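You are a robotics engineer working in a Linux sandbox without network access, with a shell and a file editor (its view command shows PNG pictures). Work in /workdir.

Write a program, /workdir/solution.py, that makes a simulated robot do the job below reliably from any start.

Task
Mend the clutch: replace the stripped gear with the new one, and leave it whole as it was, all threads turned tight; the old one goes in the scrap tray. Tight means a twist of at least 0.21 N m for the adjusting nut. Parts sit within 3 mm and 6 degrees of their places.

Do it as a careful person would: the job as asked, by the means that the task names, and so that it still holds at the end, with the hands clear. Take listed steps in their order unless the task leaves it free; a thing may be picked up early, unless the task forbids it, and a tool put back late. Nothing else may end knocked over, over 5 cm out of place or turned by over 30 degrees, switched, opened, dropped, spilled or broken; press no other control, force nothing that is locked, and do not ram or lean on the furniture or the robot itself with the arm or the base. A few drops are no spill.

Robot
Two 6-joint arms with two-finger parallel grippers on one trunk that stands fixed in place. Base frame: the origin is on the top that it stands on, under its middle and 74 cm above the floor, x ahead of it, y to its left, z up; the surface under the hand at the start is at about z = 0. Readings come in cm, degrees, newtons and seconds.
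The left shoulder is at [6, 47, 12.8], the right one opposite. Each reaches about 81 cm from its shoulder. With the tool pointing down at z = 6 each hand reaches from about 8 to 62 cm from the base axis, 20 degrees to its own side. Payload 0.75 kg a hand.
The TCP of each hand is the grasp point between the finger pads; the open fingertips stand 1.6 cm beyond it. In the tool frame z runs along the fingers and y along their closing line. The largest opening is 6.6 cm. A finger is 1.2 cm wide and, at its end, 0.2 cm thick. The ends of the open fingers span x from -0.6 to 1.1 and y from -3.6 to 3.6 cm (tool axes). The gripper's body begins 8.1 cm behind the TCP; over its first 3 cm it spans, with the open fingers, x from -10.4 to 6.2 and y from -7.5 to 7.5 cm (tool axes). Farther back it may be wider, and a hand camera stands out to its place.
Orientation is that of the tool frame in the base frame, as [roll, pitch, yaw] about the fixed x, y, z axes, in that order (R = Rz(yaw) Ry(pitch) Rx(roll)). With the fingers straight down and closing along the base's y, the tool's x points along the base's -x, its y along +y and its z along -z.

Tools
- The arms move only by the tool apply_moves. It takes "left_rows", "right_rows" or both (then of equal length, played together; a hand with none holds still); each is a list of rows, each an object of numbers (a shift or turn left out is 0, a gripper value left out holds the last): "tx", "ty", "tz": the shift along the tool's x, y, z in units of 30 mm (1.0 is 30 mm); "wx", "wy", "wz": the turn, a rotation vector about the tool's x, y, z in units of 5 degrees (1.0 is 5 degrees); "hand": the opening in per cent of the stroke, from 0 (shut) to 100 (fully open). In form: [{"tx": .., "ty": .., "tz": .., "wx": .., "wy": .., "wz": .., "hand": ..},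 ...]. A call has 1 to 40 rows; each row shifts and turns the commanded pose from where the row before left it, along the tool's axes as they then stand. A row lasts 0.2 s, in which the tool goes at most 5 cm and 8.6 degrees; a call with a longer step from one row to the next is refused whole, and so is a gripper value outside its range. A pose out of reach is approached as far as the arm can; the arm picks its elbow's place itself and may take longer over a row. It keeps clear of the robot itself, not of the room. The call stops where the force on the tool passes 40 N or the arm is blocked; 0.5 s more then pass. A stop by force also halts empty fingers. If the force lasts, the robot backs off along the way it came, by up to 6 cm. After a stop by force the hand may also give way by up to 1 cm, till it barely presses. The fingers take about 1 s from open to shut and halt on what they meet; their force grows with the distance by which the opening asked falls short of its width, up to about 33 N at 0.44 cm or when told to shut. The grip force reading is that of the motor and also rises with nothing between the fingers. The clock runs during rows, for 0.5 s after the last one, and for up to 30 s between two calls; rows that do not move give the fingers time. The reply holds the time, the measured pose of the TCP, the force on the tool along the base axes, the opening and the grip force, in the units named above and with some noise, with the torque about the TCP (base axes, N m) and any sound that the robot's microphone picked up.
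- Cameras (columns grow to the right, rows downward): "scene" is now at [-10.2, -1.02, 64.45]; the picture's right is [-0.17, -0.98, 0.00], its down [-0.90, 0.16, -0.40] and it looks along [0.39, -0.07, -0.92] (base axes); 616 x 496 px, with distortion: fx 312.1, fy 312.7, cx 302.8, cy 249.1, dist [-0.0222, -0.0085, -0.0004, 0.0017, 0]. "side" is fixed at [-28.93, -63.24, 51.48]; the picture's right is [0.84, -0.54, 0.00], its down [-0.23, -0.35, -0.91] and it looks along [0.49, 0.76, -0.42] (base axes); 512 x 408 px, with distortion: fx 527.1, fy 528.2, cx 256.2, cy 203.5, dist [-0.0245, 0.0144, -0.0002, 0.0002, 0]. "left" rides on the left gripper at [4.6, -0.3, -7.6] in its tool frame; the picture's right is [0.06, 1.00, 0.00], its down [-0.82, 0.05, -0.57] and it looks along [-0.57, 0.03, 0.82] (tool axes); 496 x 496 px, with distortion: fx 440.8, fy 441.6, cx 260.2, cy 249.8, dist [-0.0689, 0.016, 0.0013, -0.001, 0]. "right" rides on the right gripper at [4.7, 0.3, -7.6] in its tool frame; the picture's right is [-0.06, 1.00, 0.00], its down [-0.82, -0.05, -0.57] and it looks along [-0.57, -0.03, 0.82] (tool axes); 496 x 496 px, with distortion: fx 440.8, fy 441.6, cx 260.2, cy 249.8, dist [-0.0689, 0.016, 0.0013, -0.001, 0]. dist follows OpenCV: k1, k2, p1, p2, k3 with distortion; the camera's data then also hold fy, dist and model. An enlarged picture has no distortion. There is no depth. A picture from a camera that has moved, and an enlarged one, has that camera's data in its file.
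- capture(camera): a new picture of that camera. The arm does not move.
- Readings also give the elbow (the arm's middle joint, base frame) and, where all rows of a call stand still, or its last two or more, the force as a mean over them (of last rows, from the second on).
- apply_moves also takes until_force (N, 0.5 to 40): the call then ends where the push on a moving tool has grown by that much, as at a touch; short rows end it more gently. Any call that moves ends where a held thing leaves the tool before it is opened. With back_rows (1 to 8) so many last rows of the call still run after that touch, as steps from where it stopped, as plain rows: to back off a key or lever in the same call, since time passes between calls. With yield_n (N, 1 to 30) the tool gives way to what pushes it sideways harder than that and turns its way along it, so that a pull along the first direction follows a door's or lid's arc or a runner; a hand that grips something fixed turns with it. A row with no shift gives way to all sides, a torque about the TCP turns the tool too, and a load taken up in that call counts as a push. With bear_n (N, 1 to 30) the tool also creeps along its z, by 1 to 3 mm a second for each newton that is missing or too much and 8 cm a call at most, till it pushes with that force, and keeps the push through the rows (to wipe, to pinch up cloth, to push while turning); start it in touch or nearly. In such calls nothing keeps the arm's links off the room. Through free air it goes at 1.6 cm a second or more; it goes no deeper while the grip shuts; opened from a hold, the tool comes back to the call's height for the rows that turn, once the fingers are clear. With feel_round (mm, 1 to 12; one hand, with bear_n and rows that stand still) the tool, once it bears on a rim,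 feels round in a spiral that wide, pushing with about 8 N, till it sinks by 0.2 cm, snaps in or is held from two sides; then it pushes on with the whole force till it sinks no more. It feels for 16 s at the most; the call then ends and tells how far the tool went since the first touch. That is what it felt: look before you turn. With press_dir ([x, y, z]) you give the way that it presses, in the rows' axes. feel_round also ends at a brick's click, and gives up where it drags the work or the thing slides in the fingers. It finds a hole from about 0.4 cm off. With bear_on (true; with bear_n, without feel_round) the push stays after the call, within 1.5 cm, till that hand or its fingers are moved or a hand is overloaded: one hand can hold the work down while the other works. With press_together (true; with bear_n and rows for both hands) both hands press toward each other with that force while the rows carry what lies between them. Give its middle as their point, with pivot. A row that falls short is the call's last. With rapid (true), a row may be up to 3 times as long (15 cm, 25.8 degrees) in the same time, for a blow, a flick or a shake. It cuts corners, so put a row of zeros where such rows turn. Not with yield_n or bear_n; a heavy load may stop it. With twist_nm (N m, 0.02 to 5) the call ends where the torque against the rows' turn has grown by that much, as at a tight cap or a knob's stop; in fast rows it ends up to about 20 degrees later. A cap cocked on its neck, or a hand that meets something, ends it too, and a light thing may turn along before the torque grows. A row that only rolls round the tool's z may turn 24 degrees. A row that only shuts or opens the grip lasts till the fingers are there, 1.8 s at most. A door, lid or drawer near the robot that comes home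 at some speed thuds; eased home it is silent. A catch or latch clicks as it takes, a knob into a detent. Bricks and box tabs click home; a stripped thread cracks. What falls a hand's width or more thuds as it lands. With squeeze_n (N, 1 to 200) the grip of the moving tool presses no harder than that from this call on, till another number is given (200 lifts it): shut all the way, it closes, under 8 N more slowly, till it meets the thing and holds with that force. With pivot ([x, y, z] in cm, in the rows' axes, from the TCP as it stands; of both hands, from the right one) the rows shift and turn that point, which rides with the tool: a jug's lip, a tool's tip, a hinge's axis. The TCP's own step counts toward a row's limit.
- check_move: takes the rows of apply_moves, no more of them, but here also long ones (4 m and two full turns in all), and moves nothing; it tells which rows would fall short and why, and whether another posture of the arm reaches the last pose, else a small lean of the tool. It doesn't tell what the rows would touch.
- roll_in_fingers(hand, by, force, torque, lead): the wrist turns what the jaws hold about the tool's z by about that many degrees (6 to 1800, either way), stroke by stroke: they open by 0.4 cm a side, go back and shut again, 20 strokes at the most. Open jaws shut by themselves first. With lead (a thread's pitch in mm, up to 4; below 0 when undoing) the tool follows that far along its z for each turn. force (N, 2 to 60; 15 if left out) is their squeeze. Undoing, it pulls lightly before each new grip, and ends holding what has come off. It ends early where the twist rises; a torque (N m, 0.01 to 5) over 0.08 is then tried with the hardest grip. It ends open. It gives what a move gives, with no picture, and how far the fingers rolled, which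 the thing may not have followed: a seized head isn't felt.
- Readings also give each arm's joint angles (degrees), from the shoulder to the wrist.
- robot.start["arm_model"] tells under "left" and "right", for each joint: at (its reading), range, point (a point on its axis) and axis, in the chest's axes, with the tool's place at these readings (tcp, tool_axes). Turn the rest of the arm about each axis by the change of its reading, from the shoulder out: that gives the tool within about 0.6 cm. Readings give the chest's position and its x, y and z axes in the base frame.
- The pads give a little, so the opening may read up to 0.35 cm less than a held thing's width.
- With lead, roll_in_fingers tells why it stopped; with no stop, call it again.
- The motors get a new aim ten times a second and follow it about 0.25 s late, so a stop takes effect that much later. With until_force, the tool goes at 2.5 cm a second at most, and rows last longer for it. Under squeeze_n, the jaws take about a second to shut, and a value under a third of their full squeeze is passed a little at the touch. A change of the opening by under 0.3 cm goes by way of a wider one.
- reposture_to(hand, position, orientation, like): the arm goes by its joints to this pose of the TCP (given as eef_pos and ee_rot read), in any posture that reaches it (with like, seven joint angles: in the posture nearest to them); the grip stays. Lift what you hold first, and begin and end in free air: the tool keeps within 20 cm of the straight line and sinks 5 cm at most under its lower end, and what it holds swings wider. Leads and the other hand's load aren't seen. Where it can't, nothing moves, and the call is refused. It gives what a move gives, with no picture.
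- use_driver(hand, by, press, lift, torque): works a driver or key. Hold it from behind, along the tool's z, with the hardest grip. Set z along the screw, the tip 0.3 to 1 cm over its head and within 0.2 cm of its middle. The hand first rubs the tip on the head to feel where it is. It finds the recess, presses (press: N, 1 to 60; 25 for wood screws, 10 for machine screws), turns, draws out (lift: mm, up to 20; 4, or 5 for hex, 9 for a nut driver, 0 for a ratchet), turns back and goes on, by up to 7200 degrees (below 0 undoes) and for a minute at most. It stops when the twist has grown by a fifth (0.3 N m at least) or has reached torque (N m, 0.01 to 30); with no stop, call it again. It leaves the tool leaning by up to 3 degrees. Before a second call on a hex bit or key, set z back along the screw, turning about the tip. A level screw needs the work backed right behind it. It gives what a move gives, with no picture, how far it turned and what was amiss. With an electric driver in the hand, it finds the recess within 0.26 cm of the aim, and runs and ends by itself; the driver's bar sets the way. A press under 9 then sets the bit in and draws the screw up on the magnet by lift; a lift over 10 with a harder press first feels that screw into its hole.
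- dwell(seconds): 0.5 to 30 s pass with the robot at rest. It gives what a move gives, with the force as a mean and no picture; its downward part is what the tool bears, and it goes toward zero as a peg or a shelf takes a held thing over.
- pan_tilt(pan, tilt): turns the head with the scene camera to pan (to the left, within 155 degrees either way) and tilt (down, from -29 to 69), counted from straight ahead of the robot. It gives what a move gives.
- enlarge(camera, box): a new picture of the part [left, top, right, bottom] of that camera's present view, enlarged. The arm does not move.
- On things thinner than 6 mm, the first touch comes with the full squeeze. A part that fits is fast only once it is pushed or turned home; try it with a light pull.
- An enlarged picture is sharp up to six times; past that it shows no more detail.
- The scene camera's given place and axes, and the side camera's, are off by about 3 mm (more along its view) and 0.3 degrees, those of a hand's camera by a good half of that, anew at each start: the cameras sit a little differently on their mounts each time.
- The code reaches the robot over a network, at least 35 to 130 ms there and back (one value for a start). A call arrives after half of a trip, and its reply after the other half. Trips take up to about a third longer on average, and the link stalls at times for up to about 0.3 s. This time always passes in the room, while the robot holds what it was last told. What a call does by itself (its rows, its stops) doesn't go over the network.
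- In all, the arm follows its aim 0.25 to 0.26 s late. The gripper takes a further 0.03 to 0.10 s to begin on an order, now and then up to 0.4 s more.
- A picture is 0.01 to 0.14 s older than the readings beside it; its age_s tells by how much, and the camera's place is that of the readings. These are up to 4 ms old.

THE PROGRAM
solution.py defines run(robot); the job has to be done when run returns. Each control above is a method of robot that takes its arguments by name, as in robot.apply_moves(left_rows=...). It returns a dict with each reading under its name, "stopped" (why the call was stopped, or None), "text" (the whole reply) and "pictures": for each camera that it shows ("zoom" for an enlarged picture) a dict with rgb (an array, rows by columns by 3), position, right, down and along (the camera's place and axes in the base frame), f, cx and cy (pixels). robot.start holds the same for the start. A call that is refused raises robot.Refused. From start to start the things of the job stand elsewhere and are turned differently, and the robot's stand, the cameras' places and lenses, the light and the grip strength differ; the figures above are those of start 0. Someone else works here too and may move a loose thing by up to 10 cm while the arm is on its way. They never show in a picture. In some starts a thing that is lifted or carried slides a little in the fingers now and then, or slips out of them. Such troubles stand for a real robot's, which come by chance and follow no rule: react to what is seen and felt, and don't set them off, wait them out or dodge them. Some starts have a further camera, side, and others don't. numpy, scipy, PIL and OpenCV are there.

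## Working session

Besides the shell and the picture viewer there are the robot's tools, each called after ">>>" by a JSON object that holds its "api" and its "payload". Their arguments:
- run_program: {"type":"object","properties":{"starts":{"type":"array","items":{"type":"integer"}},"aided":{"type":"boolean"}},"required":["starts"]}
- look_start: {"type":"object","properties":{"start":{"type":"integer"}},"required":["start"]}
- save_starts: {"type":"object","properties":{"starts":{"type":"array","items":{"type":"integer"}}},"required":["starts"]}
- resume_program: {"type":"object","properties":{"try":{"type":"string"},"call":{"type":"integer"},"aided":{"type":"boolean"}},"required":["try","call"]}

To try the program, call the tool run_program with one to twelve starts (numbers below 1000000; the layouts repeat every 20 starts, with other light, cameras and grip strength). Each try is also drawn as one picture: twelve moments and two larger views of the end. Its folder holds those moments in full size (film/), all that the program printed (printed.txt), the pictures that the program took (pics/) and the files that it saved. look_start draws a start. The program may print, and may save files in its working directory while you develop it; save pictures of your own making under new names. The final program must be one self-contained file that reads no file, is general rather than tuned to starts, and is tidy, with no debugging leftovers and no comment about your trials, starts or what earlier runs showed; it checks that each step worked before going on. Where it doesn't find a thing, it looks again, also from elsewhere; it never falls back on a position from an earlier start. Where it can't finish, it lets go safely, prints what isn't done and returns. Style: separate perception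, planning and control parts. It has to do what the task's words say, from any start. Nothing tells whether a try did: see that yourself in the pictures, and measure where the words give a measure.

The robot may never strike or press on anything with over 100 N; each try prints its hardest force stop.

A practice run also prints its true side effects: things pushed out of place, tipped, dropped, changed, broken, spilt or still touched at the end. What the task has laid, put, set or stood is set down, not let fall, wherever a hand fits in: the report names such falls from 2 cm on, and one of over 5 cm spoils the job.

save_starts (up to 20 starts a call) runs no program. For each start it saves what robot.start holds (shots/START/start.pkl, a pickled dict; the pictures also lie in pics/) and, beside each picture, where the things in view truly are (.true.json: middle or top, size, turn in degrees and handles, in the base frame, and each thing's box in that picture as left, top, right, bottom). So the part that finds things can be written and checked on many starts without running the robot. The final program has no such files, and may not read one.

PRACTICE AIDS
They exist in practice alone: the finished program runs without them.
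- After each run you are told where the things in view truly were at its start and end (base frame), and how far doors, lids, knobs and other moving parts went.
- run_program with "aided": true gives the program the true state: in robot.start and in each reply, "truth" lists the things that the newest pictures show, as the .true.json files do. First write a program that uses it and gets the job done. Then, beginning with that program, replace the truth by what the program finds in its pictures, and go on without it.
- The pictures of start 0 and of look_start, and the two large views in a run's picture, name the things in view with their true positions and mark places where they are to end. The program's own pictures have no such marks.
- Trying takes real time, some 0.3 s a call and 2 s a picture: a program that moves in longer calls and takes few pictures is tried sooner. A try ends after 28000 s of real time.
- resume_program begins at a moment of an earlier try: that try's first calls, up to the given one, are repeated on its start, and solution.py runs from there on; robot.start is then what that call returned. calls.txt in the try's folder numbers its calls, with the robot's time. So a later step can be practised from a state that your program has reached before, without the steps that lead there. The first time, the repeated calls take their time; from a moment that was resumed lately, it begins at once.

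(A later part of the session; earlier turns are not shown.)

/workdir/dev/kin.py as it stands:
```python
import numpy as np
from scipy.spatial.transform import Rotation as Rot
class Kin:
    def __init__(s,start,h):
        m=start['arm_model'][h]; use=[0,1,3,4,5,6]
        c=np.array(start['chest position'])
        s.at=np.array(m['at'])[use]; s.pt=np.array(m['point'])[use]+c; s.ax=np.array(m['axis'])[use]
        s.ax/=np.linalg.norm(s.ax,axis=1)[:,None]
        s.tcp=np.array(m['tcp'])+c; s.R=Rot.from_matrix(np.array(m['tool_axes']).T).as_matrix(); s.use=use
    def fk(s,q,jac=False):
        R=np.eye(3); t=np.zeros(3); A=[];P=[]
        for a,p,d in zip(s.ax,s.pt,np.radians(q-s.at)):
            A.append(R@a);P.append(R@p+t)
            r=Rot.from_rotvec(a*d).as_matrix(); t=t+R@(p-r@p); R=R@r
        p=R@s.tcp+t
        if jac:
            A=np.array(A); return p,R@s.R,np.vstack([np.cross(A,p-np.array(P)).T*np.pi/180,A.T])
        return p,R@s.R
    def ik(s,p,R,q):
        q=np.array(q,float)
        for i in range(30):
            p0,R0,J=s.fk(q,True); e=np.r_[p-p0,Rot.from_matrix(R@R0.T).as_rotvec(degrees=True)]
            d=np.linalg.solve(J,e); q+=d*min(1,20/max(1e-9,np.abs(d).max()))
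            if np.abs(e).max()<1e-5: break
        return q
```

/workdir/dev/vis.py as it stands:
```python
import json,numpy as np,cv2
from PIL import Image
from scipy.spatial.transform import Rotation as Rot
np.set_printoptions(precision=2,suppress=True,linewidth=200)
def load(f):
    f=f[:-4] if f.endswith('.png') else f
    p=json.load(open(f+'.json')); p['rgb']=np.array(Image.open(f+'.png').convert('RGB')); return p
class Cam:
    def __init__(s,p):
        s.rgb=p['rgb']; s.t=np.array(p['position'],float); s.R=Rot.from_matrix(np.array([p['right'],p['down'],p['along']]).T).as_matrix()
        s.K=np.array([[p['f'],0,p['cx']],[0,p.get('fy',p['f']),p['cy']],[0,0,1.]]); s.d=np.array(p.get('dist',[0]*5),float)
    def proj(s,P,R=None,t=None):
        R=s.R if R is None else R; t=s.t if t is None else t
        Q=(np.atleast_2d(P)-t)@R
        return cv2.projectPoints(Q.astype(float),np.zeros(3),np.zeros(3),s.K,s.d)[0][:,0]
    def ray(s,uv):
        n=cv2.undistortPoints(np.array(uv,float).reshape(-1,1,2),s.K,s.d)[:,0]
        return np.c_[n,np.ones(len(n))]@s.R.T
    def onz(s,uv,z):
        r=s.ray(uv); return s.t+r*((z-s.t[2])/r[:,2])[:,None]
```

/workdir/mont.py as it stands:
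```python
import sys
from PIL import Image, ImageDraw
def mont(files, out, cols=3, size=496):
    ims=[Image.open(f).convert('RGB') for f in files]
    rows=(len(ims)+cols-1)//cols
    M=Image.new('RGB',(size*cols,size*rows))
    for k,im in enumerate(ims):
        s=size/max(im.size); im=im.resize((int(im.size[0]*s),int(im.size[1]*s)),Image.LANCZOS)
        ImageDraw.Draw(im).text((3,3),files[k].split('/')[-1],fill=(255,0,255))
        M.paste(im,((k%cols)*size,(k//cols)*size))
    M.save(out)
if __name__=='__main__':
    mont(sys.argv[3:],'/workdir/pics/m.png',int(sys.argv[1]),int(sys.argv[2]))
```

>>> {"api": "run_program", "payload": {"starts": [4,5,7,12], "aided": true}}

```text
start 4: the program ran to its end; ended at 130 s after 149 calls; force stops 0; side effects: none; picture: runs/005_start4/film.png
truly, at the start (base frame, cm): new gear middle [24.0, 27.2, 2.4], turned -90.0 degrees; friction disc middle [19.5, 2.0, 7.6], turned -90.0 degrees; pressure plate middle [19.5, 2.0, 8.5], turned -90.0 degrees; clutch spring middle [19.5, 2.0, 10.1], turned -90.0 degrees; adjusting nut middle [19.5, 2.0, 11.8], turned -90.0 degrees; stripped gear middle [19.5, 2.0, 6.7], turned -90.0 degrees; scrap tray top [18.2, -22.3, 0.4], turned -105.0 degrees; clutch leaflet middle [44.4, 4.4, 13.3], turned -82.0 degrees; gearbox stand middle [19.5, 2.0, 6.1], turned -90.0 degrees; peg board middle [19.5, 23.0, 1.1], turned -90.0 degrees; scrap tray middle [18.2, -22.3, 1.4], turned -105.0 degrees
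truly, at the end (base frame, cm): new gear middle [24.0, 27.2, 2.4], turned -90.0 degrees; friction disc middle [19.5, 2.0, 7.6], turned -90.0 degrees; pressure plate middle [19.5, 2.0, 8.5], turned -90.0 degrees; clutch spring middle [19.5, 2.0, 10.1], turned -90.0 degrees; adjusting nut middle [19.5, 2.0, 11.8], turned -90.0 degrees; stripped gear middle [19.5, 2.0, 6.7], turned -90.0 degrees; scrap tray top [18.2, -22.3, 0.4], turned -105.0 degrees; scrap tray middle [18.2, -22.3, 1.4], turned -105.0 degrees; peg board middle [19.5, 23.0, 1.1], turned -90.0 degrees; gearbox stand middle [19.5, 2.0, 6.1], turned -90.0 degrees; clutch leaflet middle [44.4, 4.4, 13.3], turned -82.0 degrees

start 5: the program ran to its end; ended at 136 s after 149 calls; force stops 0; side effects: none; picture: runs/005_start5/film.png
truly, at the start (base frame, cm): new gear middle [24.0, 27.2, 2.4], turned -90.0 degrees; friction disc middle [19.5, 2.0, 7.6], turned -90.0 degrees; pressure plate middle [19.5, 2.0, 8.5], turned -90.0 degrees; clutch spring middle [19.5, 2.0, 10.1], turned -90.0 degrees; adjusting nut middle [19.5, 2.0, 11.8], turned -90.0 degrees; stripped gear middle [19.5, 2.0, 6.7], turned -90.0 degrees; scrap tray top [15.5, -23.3, 0.4], turned -74.0 degrees; clutch leaflet middle [44.7, 3.0, 13.3], turned -88.0 degrees; peg board middle [19.5, 23.0, 1.1], turned -90.0 degrees; gearbox stand middle [19.5, 2.0, 6.1], turned -90.0 degrees; scrap tray middle [15.5, -23.3, 1.4], turned -74.0 degrees
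truly, at the end (base frame, cm): new gear middle [24.0, 27.2, 2.4], turned -90.0 degrees; friction disc middle [19.5, 2.0, 7.6], turned -90.0 degrees; pressure plate middle [19.5, 2.0, 8.5], turned -90.0 degrees; clutch spring middle [19.5, 2.0, 10.1], turned -90.0 degrees; adjusting nut middle [19.5, 2.0, 11.8], turned -90.0 degrees; stripped gear middle [19.5, 2.0, 6.7], turned -90.0 degrees; scrap tray top [15.5, -23.3, 0.4], turned -74.0 degrees; peg board middle [19.5, 23.0, 1.1], turned -90.0 degrees; scrap tray middle [15.5, -23.3, 1.4], turned -74.0 degrees; gearbox stand middle [19.5, 2.0, 6.1], turned -90.0 degrees; clutch leaflet middle [44.7, 3.0, 13.3], turned -88.0 degrees

start 7: the program ran to its end; ended at 131 s after 149 calls; force stops 0; side effects: none; picture: runs/005_start7/film.png
truly, at the start (base frame, cm): new gear middle [24.0, 27.2, 2.4], turned -90.0 degrees; friction disc middle [19.5, 2.0, 7.6], turned -90.0 degrees; pressure plate middle [19.5, 2.0, 8.5], turned -90.0 degrees; clutch spring middle [19.5, 2.0, 10.1], turned -90.0 degrees; adjusting nut middle [19.5, 2.0, 11.8], turned -90.0 degrees; stripped gear middle [19.5, 2.0, 6.7], turned -90.0 degrees; scrap tray top [22.7, -23.0, 0.4], turned -86.0 degrees; clutch leaflet middle [45.6, -1.9, 13.3], turned -90.0 degrees; peg board middle [19.5, 23.0, 1.1], turned -90.0 degrees; gearbox stand middle [19.5, 2.0, 6.1], turned -90.0 degrees; scrap tray middle [22.7, -23.0, 1.4], turned -86.0 degrees
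truly, at the end (base frame, cm): new gear middle [24.0, 27.2, 2.4], turned -90.0 degrees; friction disc middle [19.5, 2.0, 7.6], turned -90.0 degrees; pressure plate middle [19.5, 2.0, 8.5], turned -90.0 degrees; clutch spring middle [19.5, 2.0, 10.1], turned -90.0 degrees; adjusting nut middle [19.5, 2.0, 11.8], turned -90.0 degrees; stripped gear middle [19.5, 2.0, 6.7], turned -90.0 degrees; scrap tray top [22.7, -23.0, 0.4], turned -86.0 degrees; peg board middle [19.5, 23.0, 1.1], turned -90.0 degrees; scrap tray middle [22.7, -23.0, 1.4], turned -86.0 degrees; gearbox stand middle [19.5, 2.0, 6.1], turned -90.0 degrees; clutch leaflet middle [45.6, -1.9, 13.3], turned -90.0 degrees

start 12: the program ran to its end; ended at 134 s after 149 calls; force stops 0; side effects: none; picture: runs/005_start12/film.png
truly, at the start (base frame, cm): new gear middle [31.3, 11.2, 1.5], turned 36.0 degrees; friction disc middle [24.5, 7.0, 7.6], turned -90.0 degrees; pressure plate middle [24.5, 7.0, 8.5], turned -90.0 degrees; clutch spring middle [24.5, 7.0, 10.1], turned -90.0 degrees; adjusting nut middle [24.5, 7.0, 11.8], turned -90.0 degrees; stripped gear middle [24.5, 7.0, 6.7], turned -90.0 degrees; scrap tray top [25.5, -18.3, 0.4], turned -97.0 degrees; peg board middle [28.4, 27.0, 1.1], turned -91.0 degrees; scrap tray middle [25.5, -18.3, 1.4], turned -97.0 degrees; gearbox stand middle [24.5, 7.0, 6.1], turned -90.0 degrees; clutch leaflet middle [49.4, 5.2, 13.3], turned -91.0 degrees
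truly, at the end (base frame, cm): new gear middle [31.3, 11.2, 1.5], turned 36.0 degrees; friction disc middle [24.5, 7.0, 7.6], turned -90.0 degrees; pressure plate middle [24.5, 7.0, 8.5], turned -90.0 degrees; clutch spring middle [24.5, 7.0, 10.1], turned -90.0 degrees; adjusting nut middle [24.5, 7.0, 11.8], turned -90.0 degrees; stripped gear middle [24.5, 7.0, 6.7], turned -90.0 degrees; scrap tray top [25.5, -18.3, 0.4], turned -97.0 degrees; peg board middle [28.4, 27.0, 1.1], turned -91.0 degrees; scrap tray middle [25.5, -18.3, 1.4], turned -97.0 degrees; gearbox stand middle [24.5, 7.0, 6.1], turned -90.0 degrees; clutch leaflet middle [49.4, 5.2, 13.3], turned -91.0 degrees
```

```bash
cd /workdir; cat > dev/a3.py <<'EOF'
import sys,glob,pickle; sys.path.insert(0,'dev')
from vis import *
from kin import Kin
from scipy.optimize import least_squares
from scipy.ndimage import map_coordinates
def blueness(rgb):
    im=cv2.GaussianBlur(rgb.astype(np.float32),(0,0),0.6); return (im[...,2]-im[...,0])/(im.sum(2)+60)
def holes(mask,lo,hi):
    n,l,st,ce=cv2.connectedComponentsWithStats((~mask).astype(np.uint8),connectivity=4)
    return [ce[i] for i in range(1,n) if lo<st[i,4]<hi and st[i,4]>0.62*st[i,2]*st[i,3]]
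def ring(c,P,r,n=40):
    a=np.linspace(0,2*np.pi,n,endpoint=False); return c.proj(P+r*np.c_[np.cos(a),np.sin(a),0*a])
def refine(img,c,P,r,u0):
    e=ring(c,P,r)-c.proj(P); u=np.array(u0,float); s=1
    for it in range(3):
        t=np.linspace(0.7,1.3,41); pts=u+e[:,None]*t[None,:,None]*s
        v=map_coordinates(img,[pts[...,1],pts[...,0]],order=1); g=np.maximum(np.gradient(v,axis=1),0)**2+1e-12
        tt=(g*t).sum(1)/g.sum(1)*s; L=np.linalg.norm(e,axis=1); n=e/L[:,None]
        x=least_squares(lambda x:n@x[:2]+L*x[2]-L*tt,[0,0,1],loss='soft_l1',f_scale=0.3).x; u=u+x[:2]; s=x[2]
    return u,s
D={}
for s,S in ((4,[19.5,2,0]),(5,[19.5,2,0]),(7,[19.5,2,0]),(12,[24.5,7,0])):
    S=np.array(S); L=pickle.load(open(f'runs/005_start{s}/log.pkl','rb')); st=pickle.load(open(f'shots/{s}/start.pkl','rb'))
    for h in('right','left'):
        K=Kin(st,h); fs=sorted(glob.glob(f'runs/005_start{s}/pics/*{h}.png'))[1:]
        E=[L[i-1] for i,e in enumerate(L) if e['call'][1]=='capture' and e['call'][2]['camera']==h]; D[s,h]=[]
        for fn,e in zip(fs,E):
            c=Cam(load(fn)); b=blueness(c.rgb); im=c.rgb.astype(np.float32)
            th=0.55*np.percentile(b[b>0.04],60)
            H=np.array(holes(b>th,40,400)); keys=[(a,bb) for a in(-1,1) for bb in(-1,1)]
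            red=(im[...,0]-im[...,1])/(im.sum(2)+60); N=holes(red>0.25,100,1200); un=c.proj(S+[0,0,12.5])[0]
            if not len(H) or not N: continue
            N=min(N,key=lambda u:np.linalg.norm(u-un)); 
            U=c.proj([S+[4.1*a,6.6*bb,1.45] for a,bb in keys])+N-un; f=[]
            for k,u in zip(keys,U):
                d=np.linalg.norm(H-u,axis=1)
                if d.min()<22: f.append((k,)+refine(im[...,2]-im[...,0],c,S+[4.1*k[0],6.6*k[1],1.45],0.33,H[d.argmin()]))
            f.append(((0,0),)+refine(im[...,0]-im[...,1],c,S+[0,0,12.5],0.43,N))
            Rm=Rot.from_euler('xyz',e[h+'_ee_rot'],degrees=True).as_matrix()
            if len(f)>=4: c.rgb=None; D[s,h].append(dict(c=c,f=f,S=S,q=np.array(e[h+'_joint angles'])[K.use],p=np.array(e[h+'_eef_pos']),R=Rm,fn=fn,F=e[h+'_ft_force'],T=e[h+'_torque']))
        print(s,h,len(D[s,h]),[len(d['f']) for d in D[s,h]],np.median([d['f'][0][2] for d in D[s,h]]),np.median([d['f'][-1][2] for d in D[s,h]]))
def pnp(d,m):
    c=d['c']; P=np.array([d['S']+([m[0]*k[0],m[1]*k[1],m[2]] if k[0] else [0,0,12.5]) for k,_,_ in d['f']]); U=np.array([u for _,u,_ in d['f']])+m[3]
    r=least_squares(lambda x:(c.proj(P,Rot.from_rotvec(x[3:],degrees=True).as_matrix()@c.R,c.t+x[:3])-U).ravel(),d.get('x',np.zeros(6))); d['x']=r.x; d['rms']=np.sqrt(np.mean(r.fun**2)); return r.fun
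A=[d for v in D.values() for d in v]
for d in A: pnp(d,[4.1,6.6,1.45,0])
G=[d for d in A if len(d['f'])==5 and d['rms']<0.6][::2]
r=least_squares(lambda m:np.concatenate([pnp(d,m) for d in G]),[4.1,6.6,1.45,0],diff_step=None,x_scale=[.1,.1,.1,1],loss='soft_l1',f_scale=0.1,jac='3-point',max_nfev=8); print(r.x.round(3).tolist(),np.sqrt(np.mean(r.fun**2)),len(G))
for d in A: pnp(d,r.x)
pickle.dump(D,open('dev/cal.pkl','wb'))
EOF
time python3 dev/a3.py
```

```text
4 right 10 [4, 5, 5, 5, 5, 5, 5, 4, 4, 4] 0.8807592879326581 1.0076181280439922
4 left 12 [4, 4, 4, 5, 5, 5, 5, 4, 4, 4, 4, 4] 0.8836028527555357 0.98635436887112
5 right 7 [4, 5, 5, 4, 4, 4, 4] 0.9545272566875788 1.0099558537102538
5 left 11 [5, 5, 5, 4, 5, 4, 4, 4, 4, 4, 4] 0.8752142180251142 0.9610021523012734
7 right 9 [4, 5, 5, 5, 5, 5, 4, 4, 4] 0.8416027446796189 0.947943373906527
7 left 10 [5, 5, 5, 5, 5, 5, 4, 4, 4, 4] 0.8824104007093717 0.9581628080389921
12 right 8 [4, 5, 5, 5, 4, 4, 5, 4] 0.8609738201337183 0.9469507871881313
12 left 6 [4, 5, 5, 5, 4, 4] 0.8496963965966899 0.9810195679426614
[3.983, 6.464, 1.567, 0.347] 0.06072200500527208 17
real	0m7.532s
user	0m7.575s
sys	0m0.374s
```

```bash
cd /workdir; cat > dev/a4.py <<'EOF'
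import sys,glob,pickle; sys.path.insert(0,'dev')
from vis import *
from kin import Kin
from scipy.optimize import least_squares
D=pickle.load(open('dev/cal.pkl','rb'))
for (s,h),V in D.items():
    if s==12: continue
    print(s,h)
    for d in V:
        x=d['x']; c=d['c']; Q=Rot.from_rotvec(x[3:],degrees=True); tcp=c.t+x[:3]+Q.apply(d['p']-c.t)-d['p']
        print('  ',len(d['f']),d['q'].round(0),'tcp',tcp,'rot',x[3:],'rms %.2f'%d['rms'])
EOF
python3 dev/a4.py; python3 mont.py 4 400 $(ls runs/005_start5/pics/*left.png | sed -n '2p;7p;10p;12p;15p;18p;21p;24p')
```

```text
4 right
   4 [ 82.  51.  14.  -0. 115. 122.] tcp [ 0.26  0.18 -0.19] rot [0.66 0.67 1.62] rms 0.04
   5 [81. 28. 61.  1. 91. 81.] tcp [ 0.1   0.27 -0.23] rot [0.73 0.63 1.31] rms 0.08
   5 [85. 28. 57. -1. 94. 85.] tcp [ 0.12  0.26 -0.24] rot [0.6  0.61 1.36] rms 0.03
   5 [80. 20. 66. -0. 95. 51.] tcp [ 0.03  0.29 -0.3 ] rot [0.73 0.65 1.36] rms 0.08
   5 [82. 17. 73.  0. 90. 52.] tcp [ 0.03  0.29 -0.24] rot [0.75 0.67 1.35] rms 0.07
   5 [81. 23. 68. -3. 89. 51.] tcp [-0.    0.27 -0.26] rot [0.66 0.59 1.35] rms 0.06
   5 [ 77.  30.  55.   4. 100.  48.] tcp [-0.03  0.26 -0.26] rot [0.91 0.65 1.37] rms 0.08
   4 [77. 21. 70.  0. 91. 17.] tcp [-0.12  0.28 -0.28] rot [0.81 0.67 1.29] rms 0.07
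   4 [77. 14. 73. -0. 93. 17.] tcp [-0.11  0.29 -0.3 ] rot [0.8  0.62 1.36] rms 0.09
   4 [ 72.  20.  70.   0.  90. -28.] tcp [-0.25  0.17 -0.27] rot [0.92 0.51 1.34] rms 0.03
4 left
   4 [ 79.  26.  65.  -0.  88. 119.] tcp [-0.33  0.07  0.11] rot [-0.25  1.38  1.28] rms 0.04
   4 [ 79.  26.  65.  -0.  89. 119.] tcp [-0.33  0.06  0.1 ] rot [-0.26  1.42  1.33] rms 0.02
   4 [ 84.  42.  25.  -5. 118. 121.] tcp [-0.25  0.17 -0.01] rot [-0.16  1.27  0.75] rms 0.05
   5 [83. 20. 70.  0. 90. 83.] tcp [-0.36  0.19  0.08] rot [-0.13  1.48  1.21] rms 0.09
   5 [81. 22. 67. -3. 93. 81.] tcp [-0.35  0.21  0.07] rot [-0.2   1.43  1.25] rms 0.07
   5 [81. 20. 69.  5. 91. 81.] tcp [-0.35  0.2   0.12] rot [-0.09  1.45  1.22] rms 0.05
   5 [77. 15. 77.  0. 88. 47.] tcp [-0.32  0.28  0.1 ] rot [-0.21  1.46  1.28] rms 0.07
   4 [80. 13. 75.  1. 95. 50.] tcp [-0.3   0.26  0.07] rot [-0.05  1.54  1.21] rms 0.05
   4 [80. 12. 84. -0. 78. 50.] tcp [-0.31  0.28  0.09] rot [-0.18  1.5   1.38] rms 0.05
   4 [74.  6. 92.  2. 77. 13.] tcp [-0.25  0.29  0.07] rot [-0.28  1.52  1.41] rms 0.04
   4 [ 71.  14.  84.  -0.  83. -30.] tcp [-0.13  0.26  0.07] rot [-0.27  1.37  1.42] rms 0.02
   4 [ 66.  16.  80.   0.  84. -64.] tcp [-0.05  0.19  0.09] rot [-0.41  1.32  1.37] rms 0.06
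5 right
   4 [81. 28. 60.  0. 91. 81.] tcp [ 0.59  0.82 -0.84] rot [-1.15 -6.51 -0.11] rms 0.04
   5 [ 82.  28.  48.   5. 104.  83.] tcp [ 0.53  0.96 -1.06] rot [-1.12 -6.31 -1.55] rms 0.07
   5 [85. 28. 57. -2. 93. 85.] tcp [ 0.58  0.88 -0.81] rot [-0.74 -6.49 -0.46] rms 0.05
   4 [81. 18. 66.  0. 95. 51.] tcp [ 0.71  1.   -0.8 ] rot [-1.16 -6.37 -0.4 ] rms 0.02
   4 [82. 17. 73.  0. 90. 51.] tcp [ 0.75  0.98 -0.76] rot [-1.1  -6.49  0.08] rms 0.03
   4 [77. 13. 74. -0. 92. 17.] tcp [ 0.68  1.06 -0.72] rot [-1.5  -6.39 -0.2 ] rms 0.02
   4 [ 72.  20.  70.  -0.  90. -28.] tcp [ 0.5   1.   -0.67] rot [-2.13 -6.19  0.05] rms 0.02
5 left
   5 [83. 20. 69.  0. 90. 83.] tcp [-0.51  0.45 -0.17] rot [-0.31  3.88  0.13] rms 0.04
   5 [85. 17. 70.  0. 93. 84.] tcp [-0.53  0.45 -0.19] rot [-0.18  3.86 -0.11] rms 0.04
   5 [81. 22. 68. -4. 93. 81.] tcp [-0.5   0.47 -0.22] rot [-0.38  3.93  0.17] rms 0.08
   4 [81. 20. 69.  5. 92. 81.] tcp [-0.49  0.38  0.  ] rot [-0.5   3.88  0.16] rms 0.03
   5 [77. 14. 78.  0. 87. 47.] tcp [-0.46  0.38 -0.13] rot [-0.68  3.88  0.33] rms 0.05
   4 [81. 14. 74.  1. 96. 50.] tcp [-0.51  0.36 -0.12] rot [-0.43  3.94 -0.04] rms 0.04
   4 [79. 13. 85. -0. 78. 49.] tcp [-0.45  0.45 -0.14] rot [-0.53  3.72  0.69] rms 0.03
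   4 [77.  5. 86. -2. 91. 17.] tcp [-0.5   0.31 -0.19] rot [-0.69  3.91  0.13] rms 0.01
   4 [74.  6. 92.  2. 77. 14.] tcp [-0.44  0.3  -0.09] rot [-0.94  3.63  0.71] rms 0.01
   4 [ 70.  14.  83.   0.  83. -30.] tcp [-0.38  0.21 -0.05] rot [-1.29  3.63  0.67] rms 0.04
   4 [ 67.  16.  79.  -0.  84. -63.] tcp [-0.34  0.16 -0.02] rot [-1.58  3.53  0.53] rms 0.04
7 right
   4 [ 83.  44.  26.  -5. 106. 121.] tcp [-0.74 -0.07  0.21] rot [ 2.43  4.89 -0.36] rms 0.06
   5 [81. 28. 61.  0. 91. 80.] tcp [-0.96  0.25  0.36] rot [ 2.59  4.99 -1.73] rms 0.05
   5 [ 82.  28.  45.   5. 106.  84.] tcp [-0.89  0.12  0.43] rot [ 2.39  4.97 -0.6 ] rms 0.11
   5 [85. 28. 57. -2. 93. 85.] tcp [-0.99  0.21  0.29] rot [ 2.25  5.11 -1.39] rms 0.04
   5 [80. 19. 67.  0. 95. 50.] tcp [-1.1   0.29  0.31] rot [ 2.65  4.9  -1.55] rms 0.06
   5 [82. 18. 72.  0. 90. 52.] tcp [-1.09  0.33  0.32] rot [ 2.54  5.05 -1.81] rms 0.07
   4 [ 77.  30.  55.   4. 100.  47.] tcp [-0.99  0.29  0.36] rot [ 2.9   4.8  -1.41] rms 0.05
   4 [77. 20. 70.  0. 91. 17.] tcp [-1.14  0.32  0.34] rot [ 3.01  4.7  -1.84] rms 0.05
   4 [ 70.  22.  64.   1. 100. -30.] tcp [-1.18  0.28  0.21] rot [ 3.46  4.36 -1.41] rms 0.04
7 left
   5 [83. 20. 70.  1. 90. 83.] tcp [-0.46 -0.24  0.62] rot [-1.28  1.74  2.86] rms 0.02
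   5 [85. 18. 70. -0. 93. 84.] tcp [-0.43 -0.2   0.57] rot [-1.26  1.78  2.76] rms 0.07
   5 [81. 22. 68. -3. 92. 81.] tcp [-0.47 -0.22  0.53] rot [-1.43  1.64  2.82] rms 0.03
   5 [82. 21. 69.  5. 92. 81.] tcp [-0.41 -0.24  0.63] rot [-1.11  1.71  2.88] rms 0.03
   5 [78. 14. 78.  0. 87. 47.] tcp [-0.48 -0.18  0.51] rot [-1.42  1.63  2.85] rms 0.04
   5 [80. 13. 74.  1. 95. 50.] tcp [-0.43 -0.2   0.52] rot [-1.29  1.58  2.79] rms 0.05
   4 [77.  5. 85. -2. 91. 17.] tcp [-0.45 -0.18  0.47] rot [-1.52  1.55  2.76] rms 0.08
   4 [74.  6. 92.  2. 77. 14.] tcp [-0.46 -0.2   0.56] rot [-1.45  1.69  2.97] rms 0.10
   4 [ 70.  13.  84.  -0.  83. -30.] tcp [-0.42 -0.17  0.54] rot [-1.59  1.31  2.97] rms 0.04
   4 [ 66.  16.  79.   0.  84. -64.] tcp [-0.36 -0.12  0.49] rot [-1.76  1.31  2.96] rms 0.06
```

View /workdir/pics/m.png

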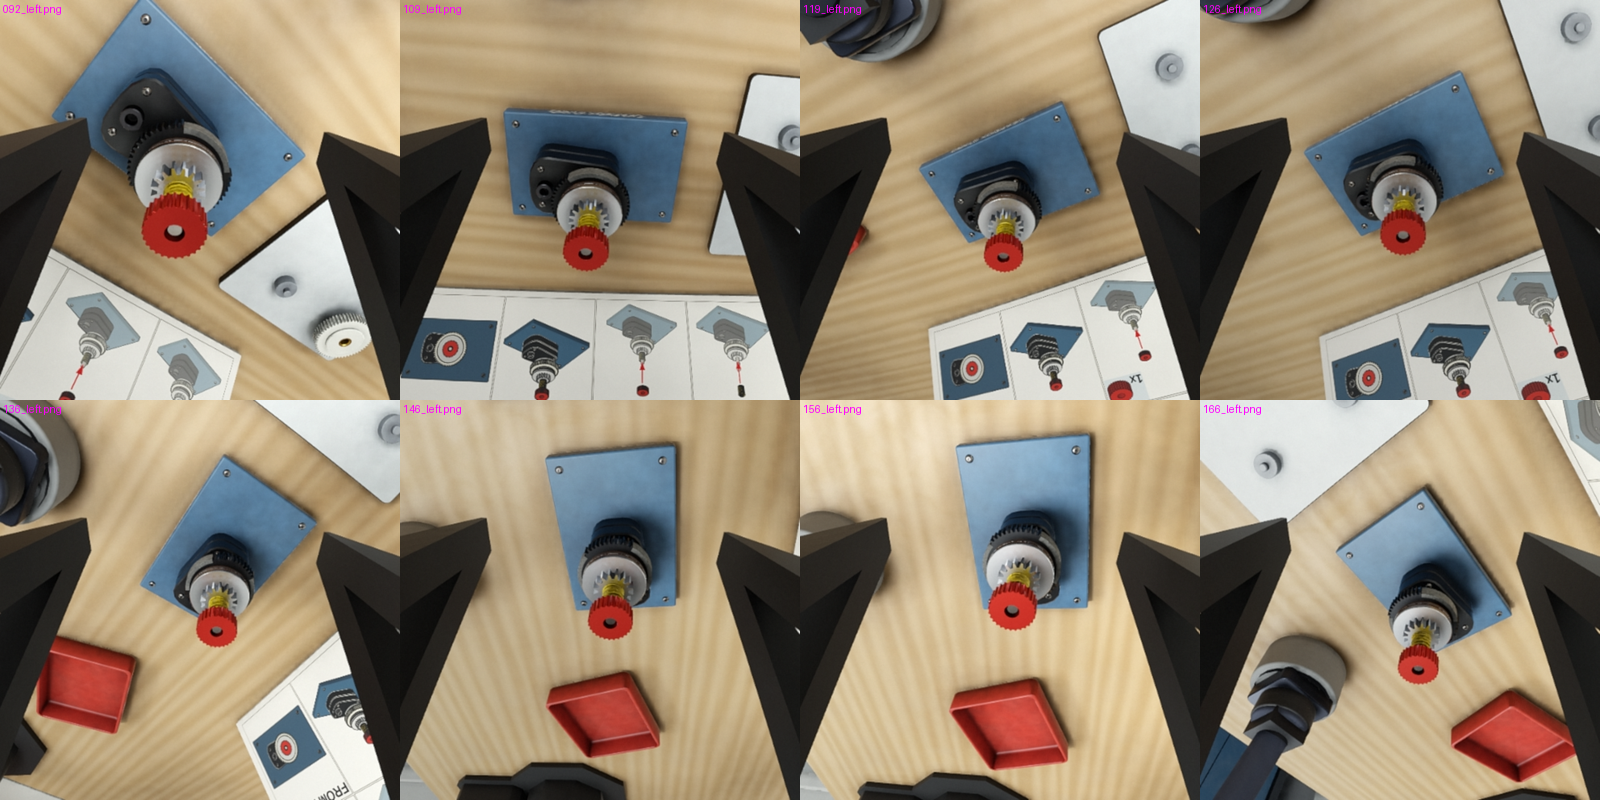

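```bash
cd /workdir; cat > dev/a5.py <<'EOF'
import sys,glob,pickle; sys.path.insert(0,'dev')
from vis import *
from kin import Kin
from scipy.optimize import least_squares
D=pickle.load(open('dev/cal.pkl','rb'))
for (s,h),V in D.items():
    K=Kin(pickle.load(open(f'shots/{s}/start.pkl','rb')),h)
    V=[d for d in V if d['rms']<0.3]
    for d in V: d['qq']=K.ik(d['p'],d['R'],d['q'])
    def res(m,pri=True):
        out=[]
        for d in V:
            x=d['x']; c=d['c']; Q=Rot.from_rotvec(x[3:],degrees=True).as_matrix()
            pt=c.t+x[:3]+Q@(d['p']-c.t); Rt=Q@d['R']
            p,R=K.fk(d['qq']+m[:6]); p=p+R@m[6:9]+m[12:15]; R=R@Rot.from_rotvec(m[9:12],degrees=True).as_matrix()
            out.append(np.r_[(pt-p)/0.02,Rot.from_matrix(Rt@R.T).as_rotvec(degrees=True)/0.05])
        return np.r_[np.ravel(out),m/np.r_[[3]*6,[.2]*3,[.2]*3,[W]*3]] if pri else np.array(out)*np.repeat([.02,.05],3)
    for W in (0.01,2):
        r=least_squares(res,np.zeros(15)); e=res(r.x,False)
        print(s,h,'dq',r.x[:6],'cam',r.x[6:9],r.x[9:12],'sh',r.x[12:],'rms',np.sqrt((e**2).mean(0)))
EOF
python3 dev/a5.py
```

```text
4 right dq [-0.29 -0.36  0.48  0.81 -0.73 -1.6 ] cam [-0.15  0.17  0.31] [ 0.04 -0.05 -0.01] sh [ 0. -0. -0.] rms [0.02 0.02 0.02 0.02 0.03 0.03]
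4 right dq [-0.09 -0.38  0.44  0.81 -0.67 -1.41] cam [-0.15  0.19  0.25] [ 0.04 -0.05 -0.01] sh [ 0.17 -0.03 -0.09] rms [0.02 0.02 0.02 0.02 0.03 0.02]
4 left dq [-0.43 -0.26 -0.04  1.4   0.41  0.82] cam [0.18 0.06 0.15] [ 0.05  0.07 -0.  ] sh [-0.    0.01 -0.  ] rms [0.01 0.02 0.03 0.03 0.03 0.02]
4 left dq [-0.53 -0.01 -0.33  1.4   0.45  0.73] cam [ 0.17  0.06 -0.11] [ 0.05  0.07 -0.  ] sh [-0.11  0.12 -0.21] rms [0.01 0.01 0.02 0.03 0.03 0.02]
5 right dq [ 2.3   2.06 -1.01 -6.53 -0.68  2.29] cam [-0.24  0.09 -0.23] [ 0.03 -0.02  0.01] sh [0.   0.01 0.  ] rms [0.04 0.04 0.06 0.04 0.04 0.04]
5 right dq [ 1.03  1.14 -0.07 -6.52 -0.81  1.04] cam [-0.25 -0.13  0.09] [ 0.03 -0.05  0.  ] sh [-1.09  0.72  0.04] rms [0.02 0.02 0.05 0.03 0.04 0.04]
5 left dq [-1.24 -0.54  1.04  3.95 -0.31 -1.1 ] cam [0.06 0.16 0.03] [-0.08 -0.02  0.  ] sh [-0.    0.02  0.  ] rms [0.02 0.04 0.06 0.04 0.05 0.03]
5 left dq [-1.01  0.34  0.4   3.95 -0.58 -0.89] cam [0.01 0.11 0.04] [-0.09 -0.01  0.  ] sh [0.06 0.52 0.34] rms [0.01 0.01 0.05 0.03 0.05 0.03]
7 right dq [-1.06 -1.25 -0.42  5.37 -0.05  0.92] cam [-0.09  0.06  1.04] [-0.03 -0.04  0.  ] sh [-0.01 -0.03 -0.01] rms [0.05 0.07 0.06 0.04 0.08 0.12]
7 right dq [-1.68 -0.24 -0.86  5.35 -0.66  0.25] cam [-0.1   0.12 -0.12] [0.04 0.04 0.  ] sh [-0.73 -0.43 -0.55] rms [0.03 0.02 0.03 0.03 0.07 0.13]
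7 left dq [-0.3  -0.62  0.26  1.84 -0.75  2.49] cam [ 0.06 -0.07 -0.2 ] [-0.01  0.04 -0.01] sh [-0.  0.  0.] rms [0.03 0.02 0.03 0.02 0.03 0.06]
7 left dq [-0.2  -0.51  0.41  1.84 -1.01  2.58] cam [ 0.05 -0.08 -0.09] [-0.01  0.04 -0.01] sh [0.07 0.08 0.27] rms [0.03 0.02 0.03 0.02 0.03 0.06]
12 right dq [-1.3  -0.98  1.05  4.49 -0.64 -0.31] cam [ 0.07 -0.1   0.24] [ 0.04 -0.01 -0.  ] sh [-0.   -0.01  0.  ] rms [0.04 0.07 0.05 0.04 0.09 0.1 ]
12 right dq [-1.87  0.15  1.38  4.47 -2.17 -0.98] cam [ 0.   -0.11  0.46] [ 0.13  0.03 -0.  ] sh [-0.73 -0.48  1.43] rms [0.03 0.04 0.04 0.04 0.07 0.09]
12 left dq [-2.46 -0.34 -0.04  4.49  1.89 -1.26] cam [ 0.26  0.06 -0.47] [-0.03  0.02  0.01] sh [0. 0. 0.] rms [0.02 0.02 0.02 0.06 0.03 0.03]
12 left dq [-1.35 -0.22 -0.01  4.54  1.65 -0.16] cam [ 0.26 -0.09 -0.32] [-0.04  0.01  0.  ] sh [0.77 0.43 0.25] rms [0.01 0.01 0.02 0.01 0.02 0.05]
```

```bash
cd /workdir
mkdir -p src; cat > src/00_head.py <<'EOF'
"""Mend the slipper clutch: swap the stripped gear for the new one.

Units are cm, degrees, newtons and seconds.  The file has five parts: geometry,
perception (what the pictures show), control (how the arms move), planning
(where things go and how they are taken) and the job itself.
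"""
from collections import namedtuple

import cv2
import numpy as np
from scipy.ndimage import map_coordinates
from scipy.spatial.transform import Rotation

EOF
cat > src/10_geometry.py <<'EOF'
# =============================================================================
# Geometry
# =============================================================================

UP = np.array([0.0, 0.0, 1.0])


def unit(v):
    v = np.asarray(v, float)
    return v / np.maximum(np.linalg.norm(v, axis=-1, keepdims=True), 1e-9)


def length(v):
    return float(np.linalg.norm(v))


def turn(vector):
    """Rotation matrix of a rotation vector."""
    return cv2.Rodrigues(np.radians(np.asarray(vector, float)))[0]


def turn_of(matrix):
    """Rotation vector of a rotation matrix."""
    return Rotation.from_matrix(matrix).as_rotvec(degrees=True)


def angle_between(a, b):
    return float(np.degrees(np.arccos(np.clip(unit(a) @ unit(b), -1, 1))))


def swing(a, b):
    """The smallest rotation that takes direction a to direction b."""
    return turn(unit(np.cross(a, b)) * angle_between(a, b))


def pointing_down(yaw):
    """Tool axes with the fingers down; at yaw 0 the hand camera looks ahead."""
    return turn(UP * yaw) @ np.diag([-1.0, 1.0, -1.0])


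class Pose(namedtuple("Pose", "p R")):
    """A frame: its origin p and its axes, the columns of R."""

    def __matmul__(self, other):
        return Pose(self.p + self.R @ other.p, self.R @ other.R)

    def inverse(self):
        return Pose(-self.R.T @ self.p, self.R.T)

    def apply(self, points):
        return np.asarray(points, float) @ self.R.T + self.p

    def shifted(self, offset):
        return Pose(self.p + offset, self.R)

    def toward(self, other, share):
        return Pose(self.p + (other.p - self.p) * share,
                    turn(turn_of(other.R @ self.R.T) * share) @ self.R)

    @property
    def axis(self):
        return self.R[:, 2]


def upright(position, yaw=0.0):
    return Pose(np.asarray(position, float), turn(UP * yaw))


class Chain:
    """Kinematics of one arm, as its motors read it."""

    JOINTS = [0, 1, 3, 4, 5, 6]

    def __init__(self, start, side):
        model = start["arm_model"][side]
        chest = np.array(start["chest position"], float)
        self.zero = np.array(model["at"])[self.JOINTS]
        self.limits = np.array(model["range"])[self.JOINTS]
        self.points = np.array(model["point"])[self.JOINTS] + chest
        self.axes = unit(np.array(model["axis"])[self.JOINTS])
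        self.tool = Pose(np.array(model["tcp"]) + chest,
                         turn(turn_of(np.array(model["tool_axes"]).T)))

    def _frames(self, q):
        moved, axes, points = Pose(np.zeros(3), np.eye(3)), [], []
        for axis, point, angle in zip(self.axes, self.points, q - self.zero):
            axes.append(moved.R @ axis)
            points.append(moved.apply(point))
            R = turn(axis * angle)
            moved = moved @ Pose(point - R @ point, R)
        return moved @ self.tool, np.array(axes), np.array(points)

    def forward(self, q):
        return self._frames(q)[0]

    def inverse(self, goal, seed):
        """Joint angles near seed that reach goal, or None."""
        q = np.array(seed, float)
        for _ in range(40):
            pose, axes, points = self._frames(q)
            error = np.r_[goal.p - pose.p, turn_of(goal.R @ pose.R.T)]
            if np.abs(error).max() < 1e-3:
                return q
            jacobian = np.vstack([np.radians(np.cross(axes, pose.p - points)).T, axes.T])
            step = np.linalg.lstsq(jacobian, error, rcond=1e-4)[0]
            q += step * min(1.0, 20.0 / np.abs(step).max())
        return None

    def within_limits(self, q, margin=2.0):
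        return bool(np.all((q > self.limits[:, 0] + margin) & (q < self.limits[:, 1] - margin)))


EOF
cat > dev/arm0.py <<'EOF'
class Trouble(Exception): pass
class Arm:
    def __init__(self, robot, side):
        self.robot, self.side = robot, side
        self.chain = Chain(robot.start, side)
        self.q = self.chain.zero
        self.read(robot.start)
        self.aim = self.q.copy()
        self.band = np.array([[-0.15, -1.8, -0.6, -0.2, -0.25, -0.2], [0.15, 0.3, 0.3, 0.2, 0.25, 0.2]])
    def read(self, reply):
        s = self.side
        pose = Pose(np.array(reply[s + "_eef_pos"], float), Rotation.from_euler("xyz", reply[s + "_ee_rot"], degrees=True).as_matrix())
        self.q = self.chain.inverse(pose, np.array(reply[s + "_joint angles"])[Chain.JOINTS])
        self.width = reply[s + "_width"]; self.reply = reply
    @property
    def pose(self): return self.chain.forward(self.q)
    def joints_for(self, pose, seed): return self.chain.inverse(pose, seed)
    def play(self, aims, **opt):
        rows, at = [], self.chain.forward(self.aim)
        for aim in aims:
            goal = self.chain.forward(aim); step = at.inverse() @ goal
            pieces = int(max(length(step.p) / 4.8, length(turn_of(step.R)) / 8.3)) + 1
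            for k in range(pieces, 0, -1):
                nxt = at.toward(goal, 1 / k); step = at.inverse() @ nxt; at = nxt
                rows.append(dict(zip(("tx", "ty", "tz", "wx", "wy", "wz"), np.r_[step.p / 3, turn_of(step.R) / 5].tolist())))
        for k in range(0, len(rows), 40):
            self.read(self.robot.apply_moves(**{self.side + "_rows": rows[k:k + 40]}, **opt))
        self.aim = aims[-1]
    def glide(self, goal, step=2.0, relax=True, gain=0.4):
        start = self.pose
        n = int(max(length(goal.p - start.p) / step, length(turn_of(goal.R @ start.R.T)) / 6)) + 1
        shares = list(np.arange(1, n + 1) / n)
        if length(goal.p - start.p) / n > 0.5: shares[-1:] = [1 - 0.4 / n, 1 - 0.1 / n, 1]
        q, lag, aims, q0 = self.q, self.aim - self.q, [], self.q
        way = np.zeros(6); ref = q.copy()
        for share in shares:
            q = self.joints_for(start.toward(goal, share), q)
            moves = np.abs(q - ref) > 0.03
            way = np.where(moves, np.sign(q - ref), way); ref = np.where(moves, q, ref)
            lag = np.where(way > 0, self.band[1], np.where(way < 0, self.band[0], self.band.mean(0)))
            aims.append(q + lag)
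        last = aims[-1]
        if relax: aims += [last, last, q + self.band.mean(0)]
        self.play(aims)
        err = q - self.q
        for j in range(6):
            if way[j]: self.band[int(way[j] > 0), j] += gain * np.clip(err[j], -1, 1)
        return way, q - q0, err
EOF
cat > dev/dbg0.py <<'EOF'
def note(*a):
    with open('log.txt','a') as f: print(*a,file=f)
np.set_printoptions(precision=2,suppress=True,linewidth=200)
EOF
cat > dev/e4.py <<'EOF'
import pickle
def run(robot):
    L,R=Arm(robot,'left'),Arm(robot,'right')
    R.glide(Pose(np.array([20,-25,25.]),pointing_down(0)))
    rng=np.random.default_rng(0); out=[]
    for relax in (True,False):
      for k in range(14):
        g=Pose(np.array([19,4,20.])+rng.uniform(-3,3,3),pointing_down(rng.uniform(-20,20)))
        E=[]
        for i in range(5):
            way,dq,err=L.glide(g,relax=relax); e=g.p-L.pose.p; E.append(length(e)); out.append((relax,k,i,way,dq,err,e,L.band.copy()))
        p=L.pose.p; L.read(robot.dwell(seconds=2))
        note(relax,np.array(E),'creep %.2f'%length(L.pose.p-p),L.band[:,:5].T.ravel())
    pickle.dump(out,open('out.pkl','wb'))
EOF
cat src/00_head.py src/10_geometry.py dev/arm0.py dev/dbg0.py dev/e4.py > solution.py
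```

```text
(no output)
```

>>> {"api": "run_program", "payload": {"starts": [4,5]}}

```text
start 4: the program ran to its end; ended at 253 s after 169 calls; force stops 0; side effects: none; picture: runs/006_start4/film.png
truly, at the start (base frame, cm): new gear middle [24.0, 27.2, 2.4], turned -90.0 degrees; friction disc middle [19.5, 2.0, 7.6], turned -90.0 degrees; pressure plate middle [19.5, 2.0, 8.5], turned -90.0 degrees; clutch spring middle [19.5, 2.0, 10.1], turned -90.0 degrees; adjusting nut middle [19.5, 2.0, 11.8], turned -90.0 degrees; stripped gear middle [19.5, 2.0, 6.7], turned -90.0 degrees; scrap tray top [18.2, -22.3, 0.4], turned -105.0 degrees; clutch leaflet middle [44.4, 4.4, 13.3], turned -82.0 degrees; gearbox stand middle [19.5, 2.0, 6.1], turned -90.0 degrees; peg board middle [19.5, 23.0, 1.1], turned -90.0 degrees; scrap tray middle [18.2, -22.3, 1.4], turned -105.0 degrees
truly, at the end (base frame, cm): new gear middle [24.0, 27.2, 2.4], turned -90.0 degrees; friction disc middle [19.5, 2.0, 7.6], turned -90.0 degrees; pressure plate middle [19.5, 2.0, 8.5], turned -90.0 degrees; clutch spring middle [19.5, 2.0, 10.1], turned -90.0 degrees; adjusting nut middle [19.5, 2.0, 11.8], turned -90.0 degrees; stripped gear middle [19.5, 2.0, 6.7], turned -90.0 degrees; scrap tray top [18.2, -22.3, 0.4], turned -105.0 degrees; gearbox stand middle [19.5, 2.0, 6.1], turned -90.0 degrees; scrap tray middle [18.2, -22.3, 1.4], turned -105.0 degrees; peg board middle [19.5, 23.0, 1.1], turned -90.0 degrees; clutch leaflet middle [44.4, 4.4, 13.3], turned -82.0 degrees

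start 5: the program ran to its end; ended at 258 s after 169 calls; force stops 0; side effects: none; picture: runs/006_start5/film.png
truly, at the start (base frame, cm): new gear middle [24.0, 27.2, 2.4], turned -90.0 degrees; friction disc middle [19.5, 2.0, 7.6], turned -90.0 degrees; pressure plate middle [19.5, 2.0, 8.5], turned -90.0 degrees; clutch spring middle [19.5, 2.0, 10.1], turned -90.0 degrees; adjusting nut middle [19.5, 2.0, 11.8], turned -90.0 degrees; stripped gear middle [19.5, 2.0, 6.7], turned -90.0 degrees; scrap tray top [15.5, -23.3, 0.4], turned -74.0 degrees; clutch leaflet middle [44.7, 3.0, 13.3], turned -88.0 degrees; peg board middle [19.5, 23.0, 1.1], turned -90.0 degrees; gearbox stand middle [19.5, 2.0, 6.1], turned -90.0 degrees; scrap tray middle [15.5, -23.3, 1.4], turned -74.0 degrees
truly, at the end (base frame, cm): new gear middle [24.0, 27.2, 2.4], turned -90.0 degrees; friction disc middle [19.5, 2.0, 7.6], turned -90.0 degrees; pressure plate middle [19.5, 2.0, 8.5], turned -90.0 degrees; clutch spring middle [19.5, 2.0, 10.1], turned -90.0 degrees; adjusting nut middle [19.5, 2.0, 11.8], turned -90.0 degrees; stripped gear middle [19.5, 2.0, 6.7], turned -90.0 degrees; scrap tray top [15.5, -23.3, 0.4], turned -74.0 degrees; gearbox stand middle [19.5, 2.0, 6.1], turned -90.0 degrees; scrap tray middle [15.5, -23.3, 1.4], turned -74.0 degrees; peg board middle [19.5, 23.0, 1.1], turned -90.0 degrees; clutch leaflet middle [44.7, 3.0, 13.3], turned -88.0 degrees
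```

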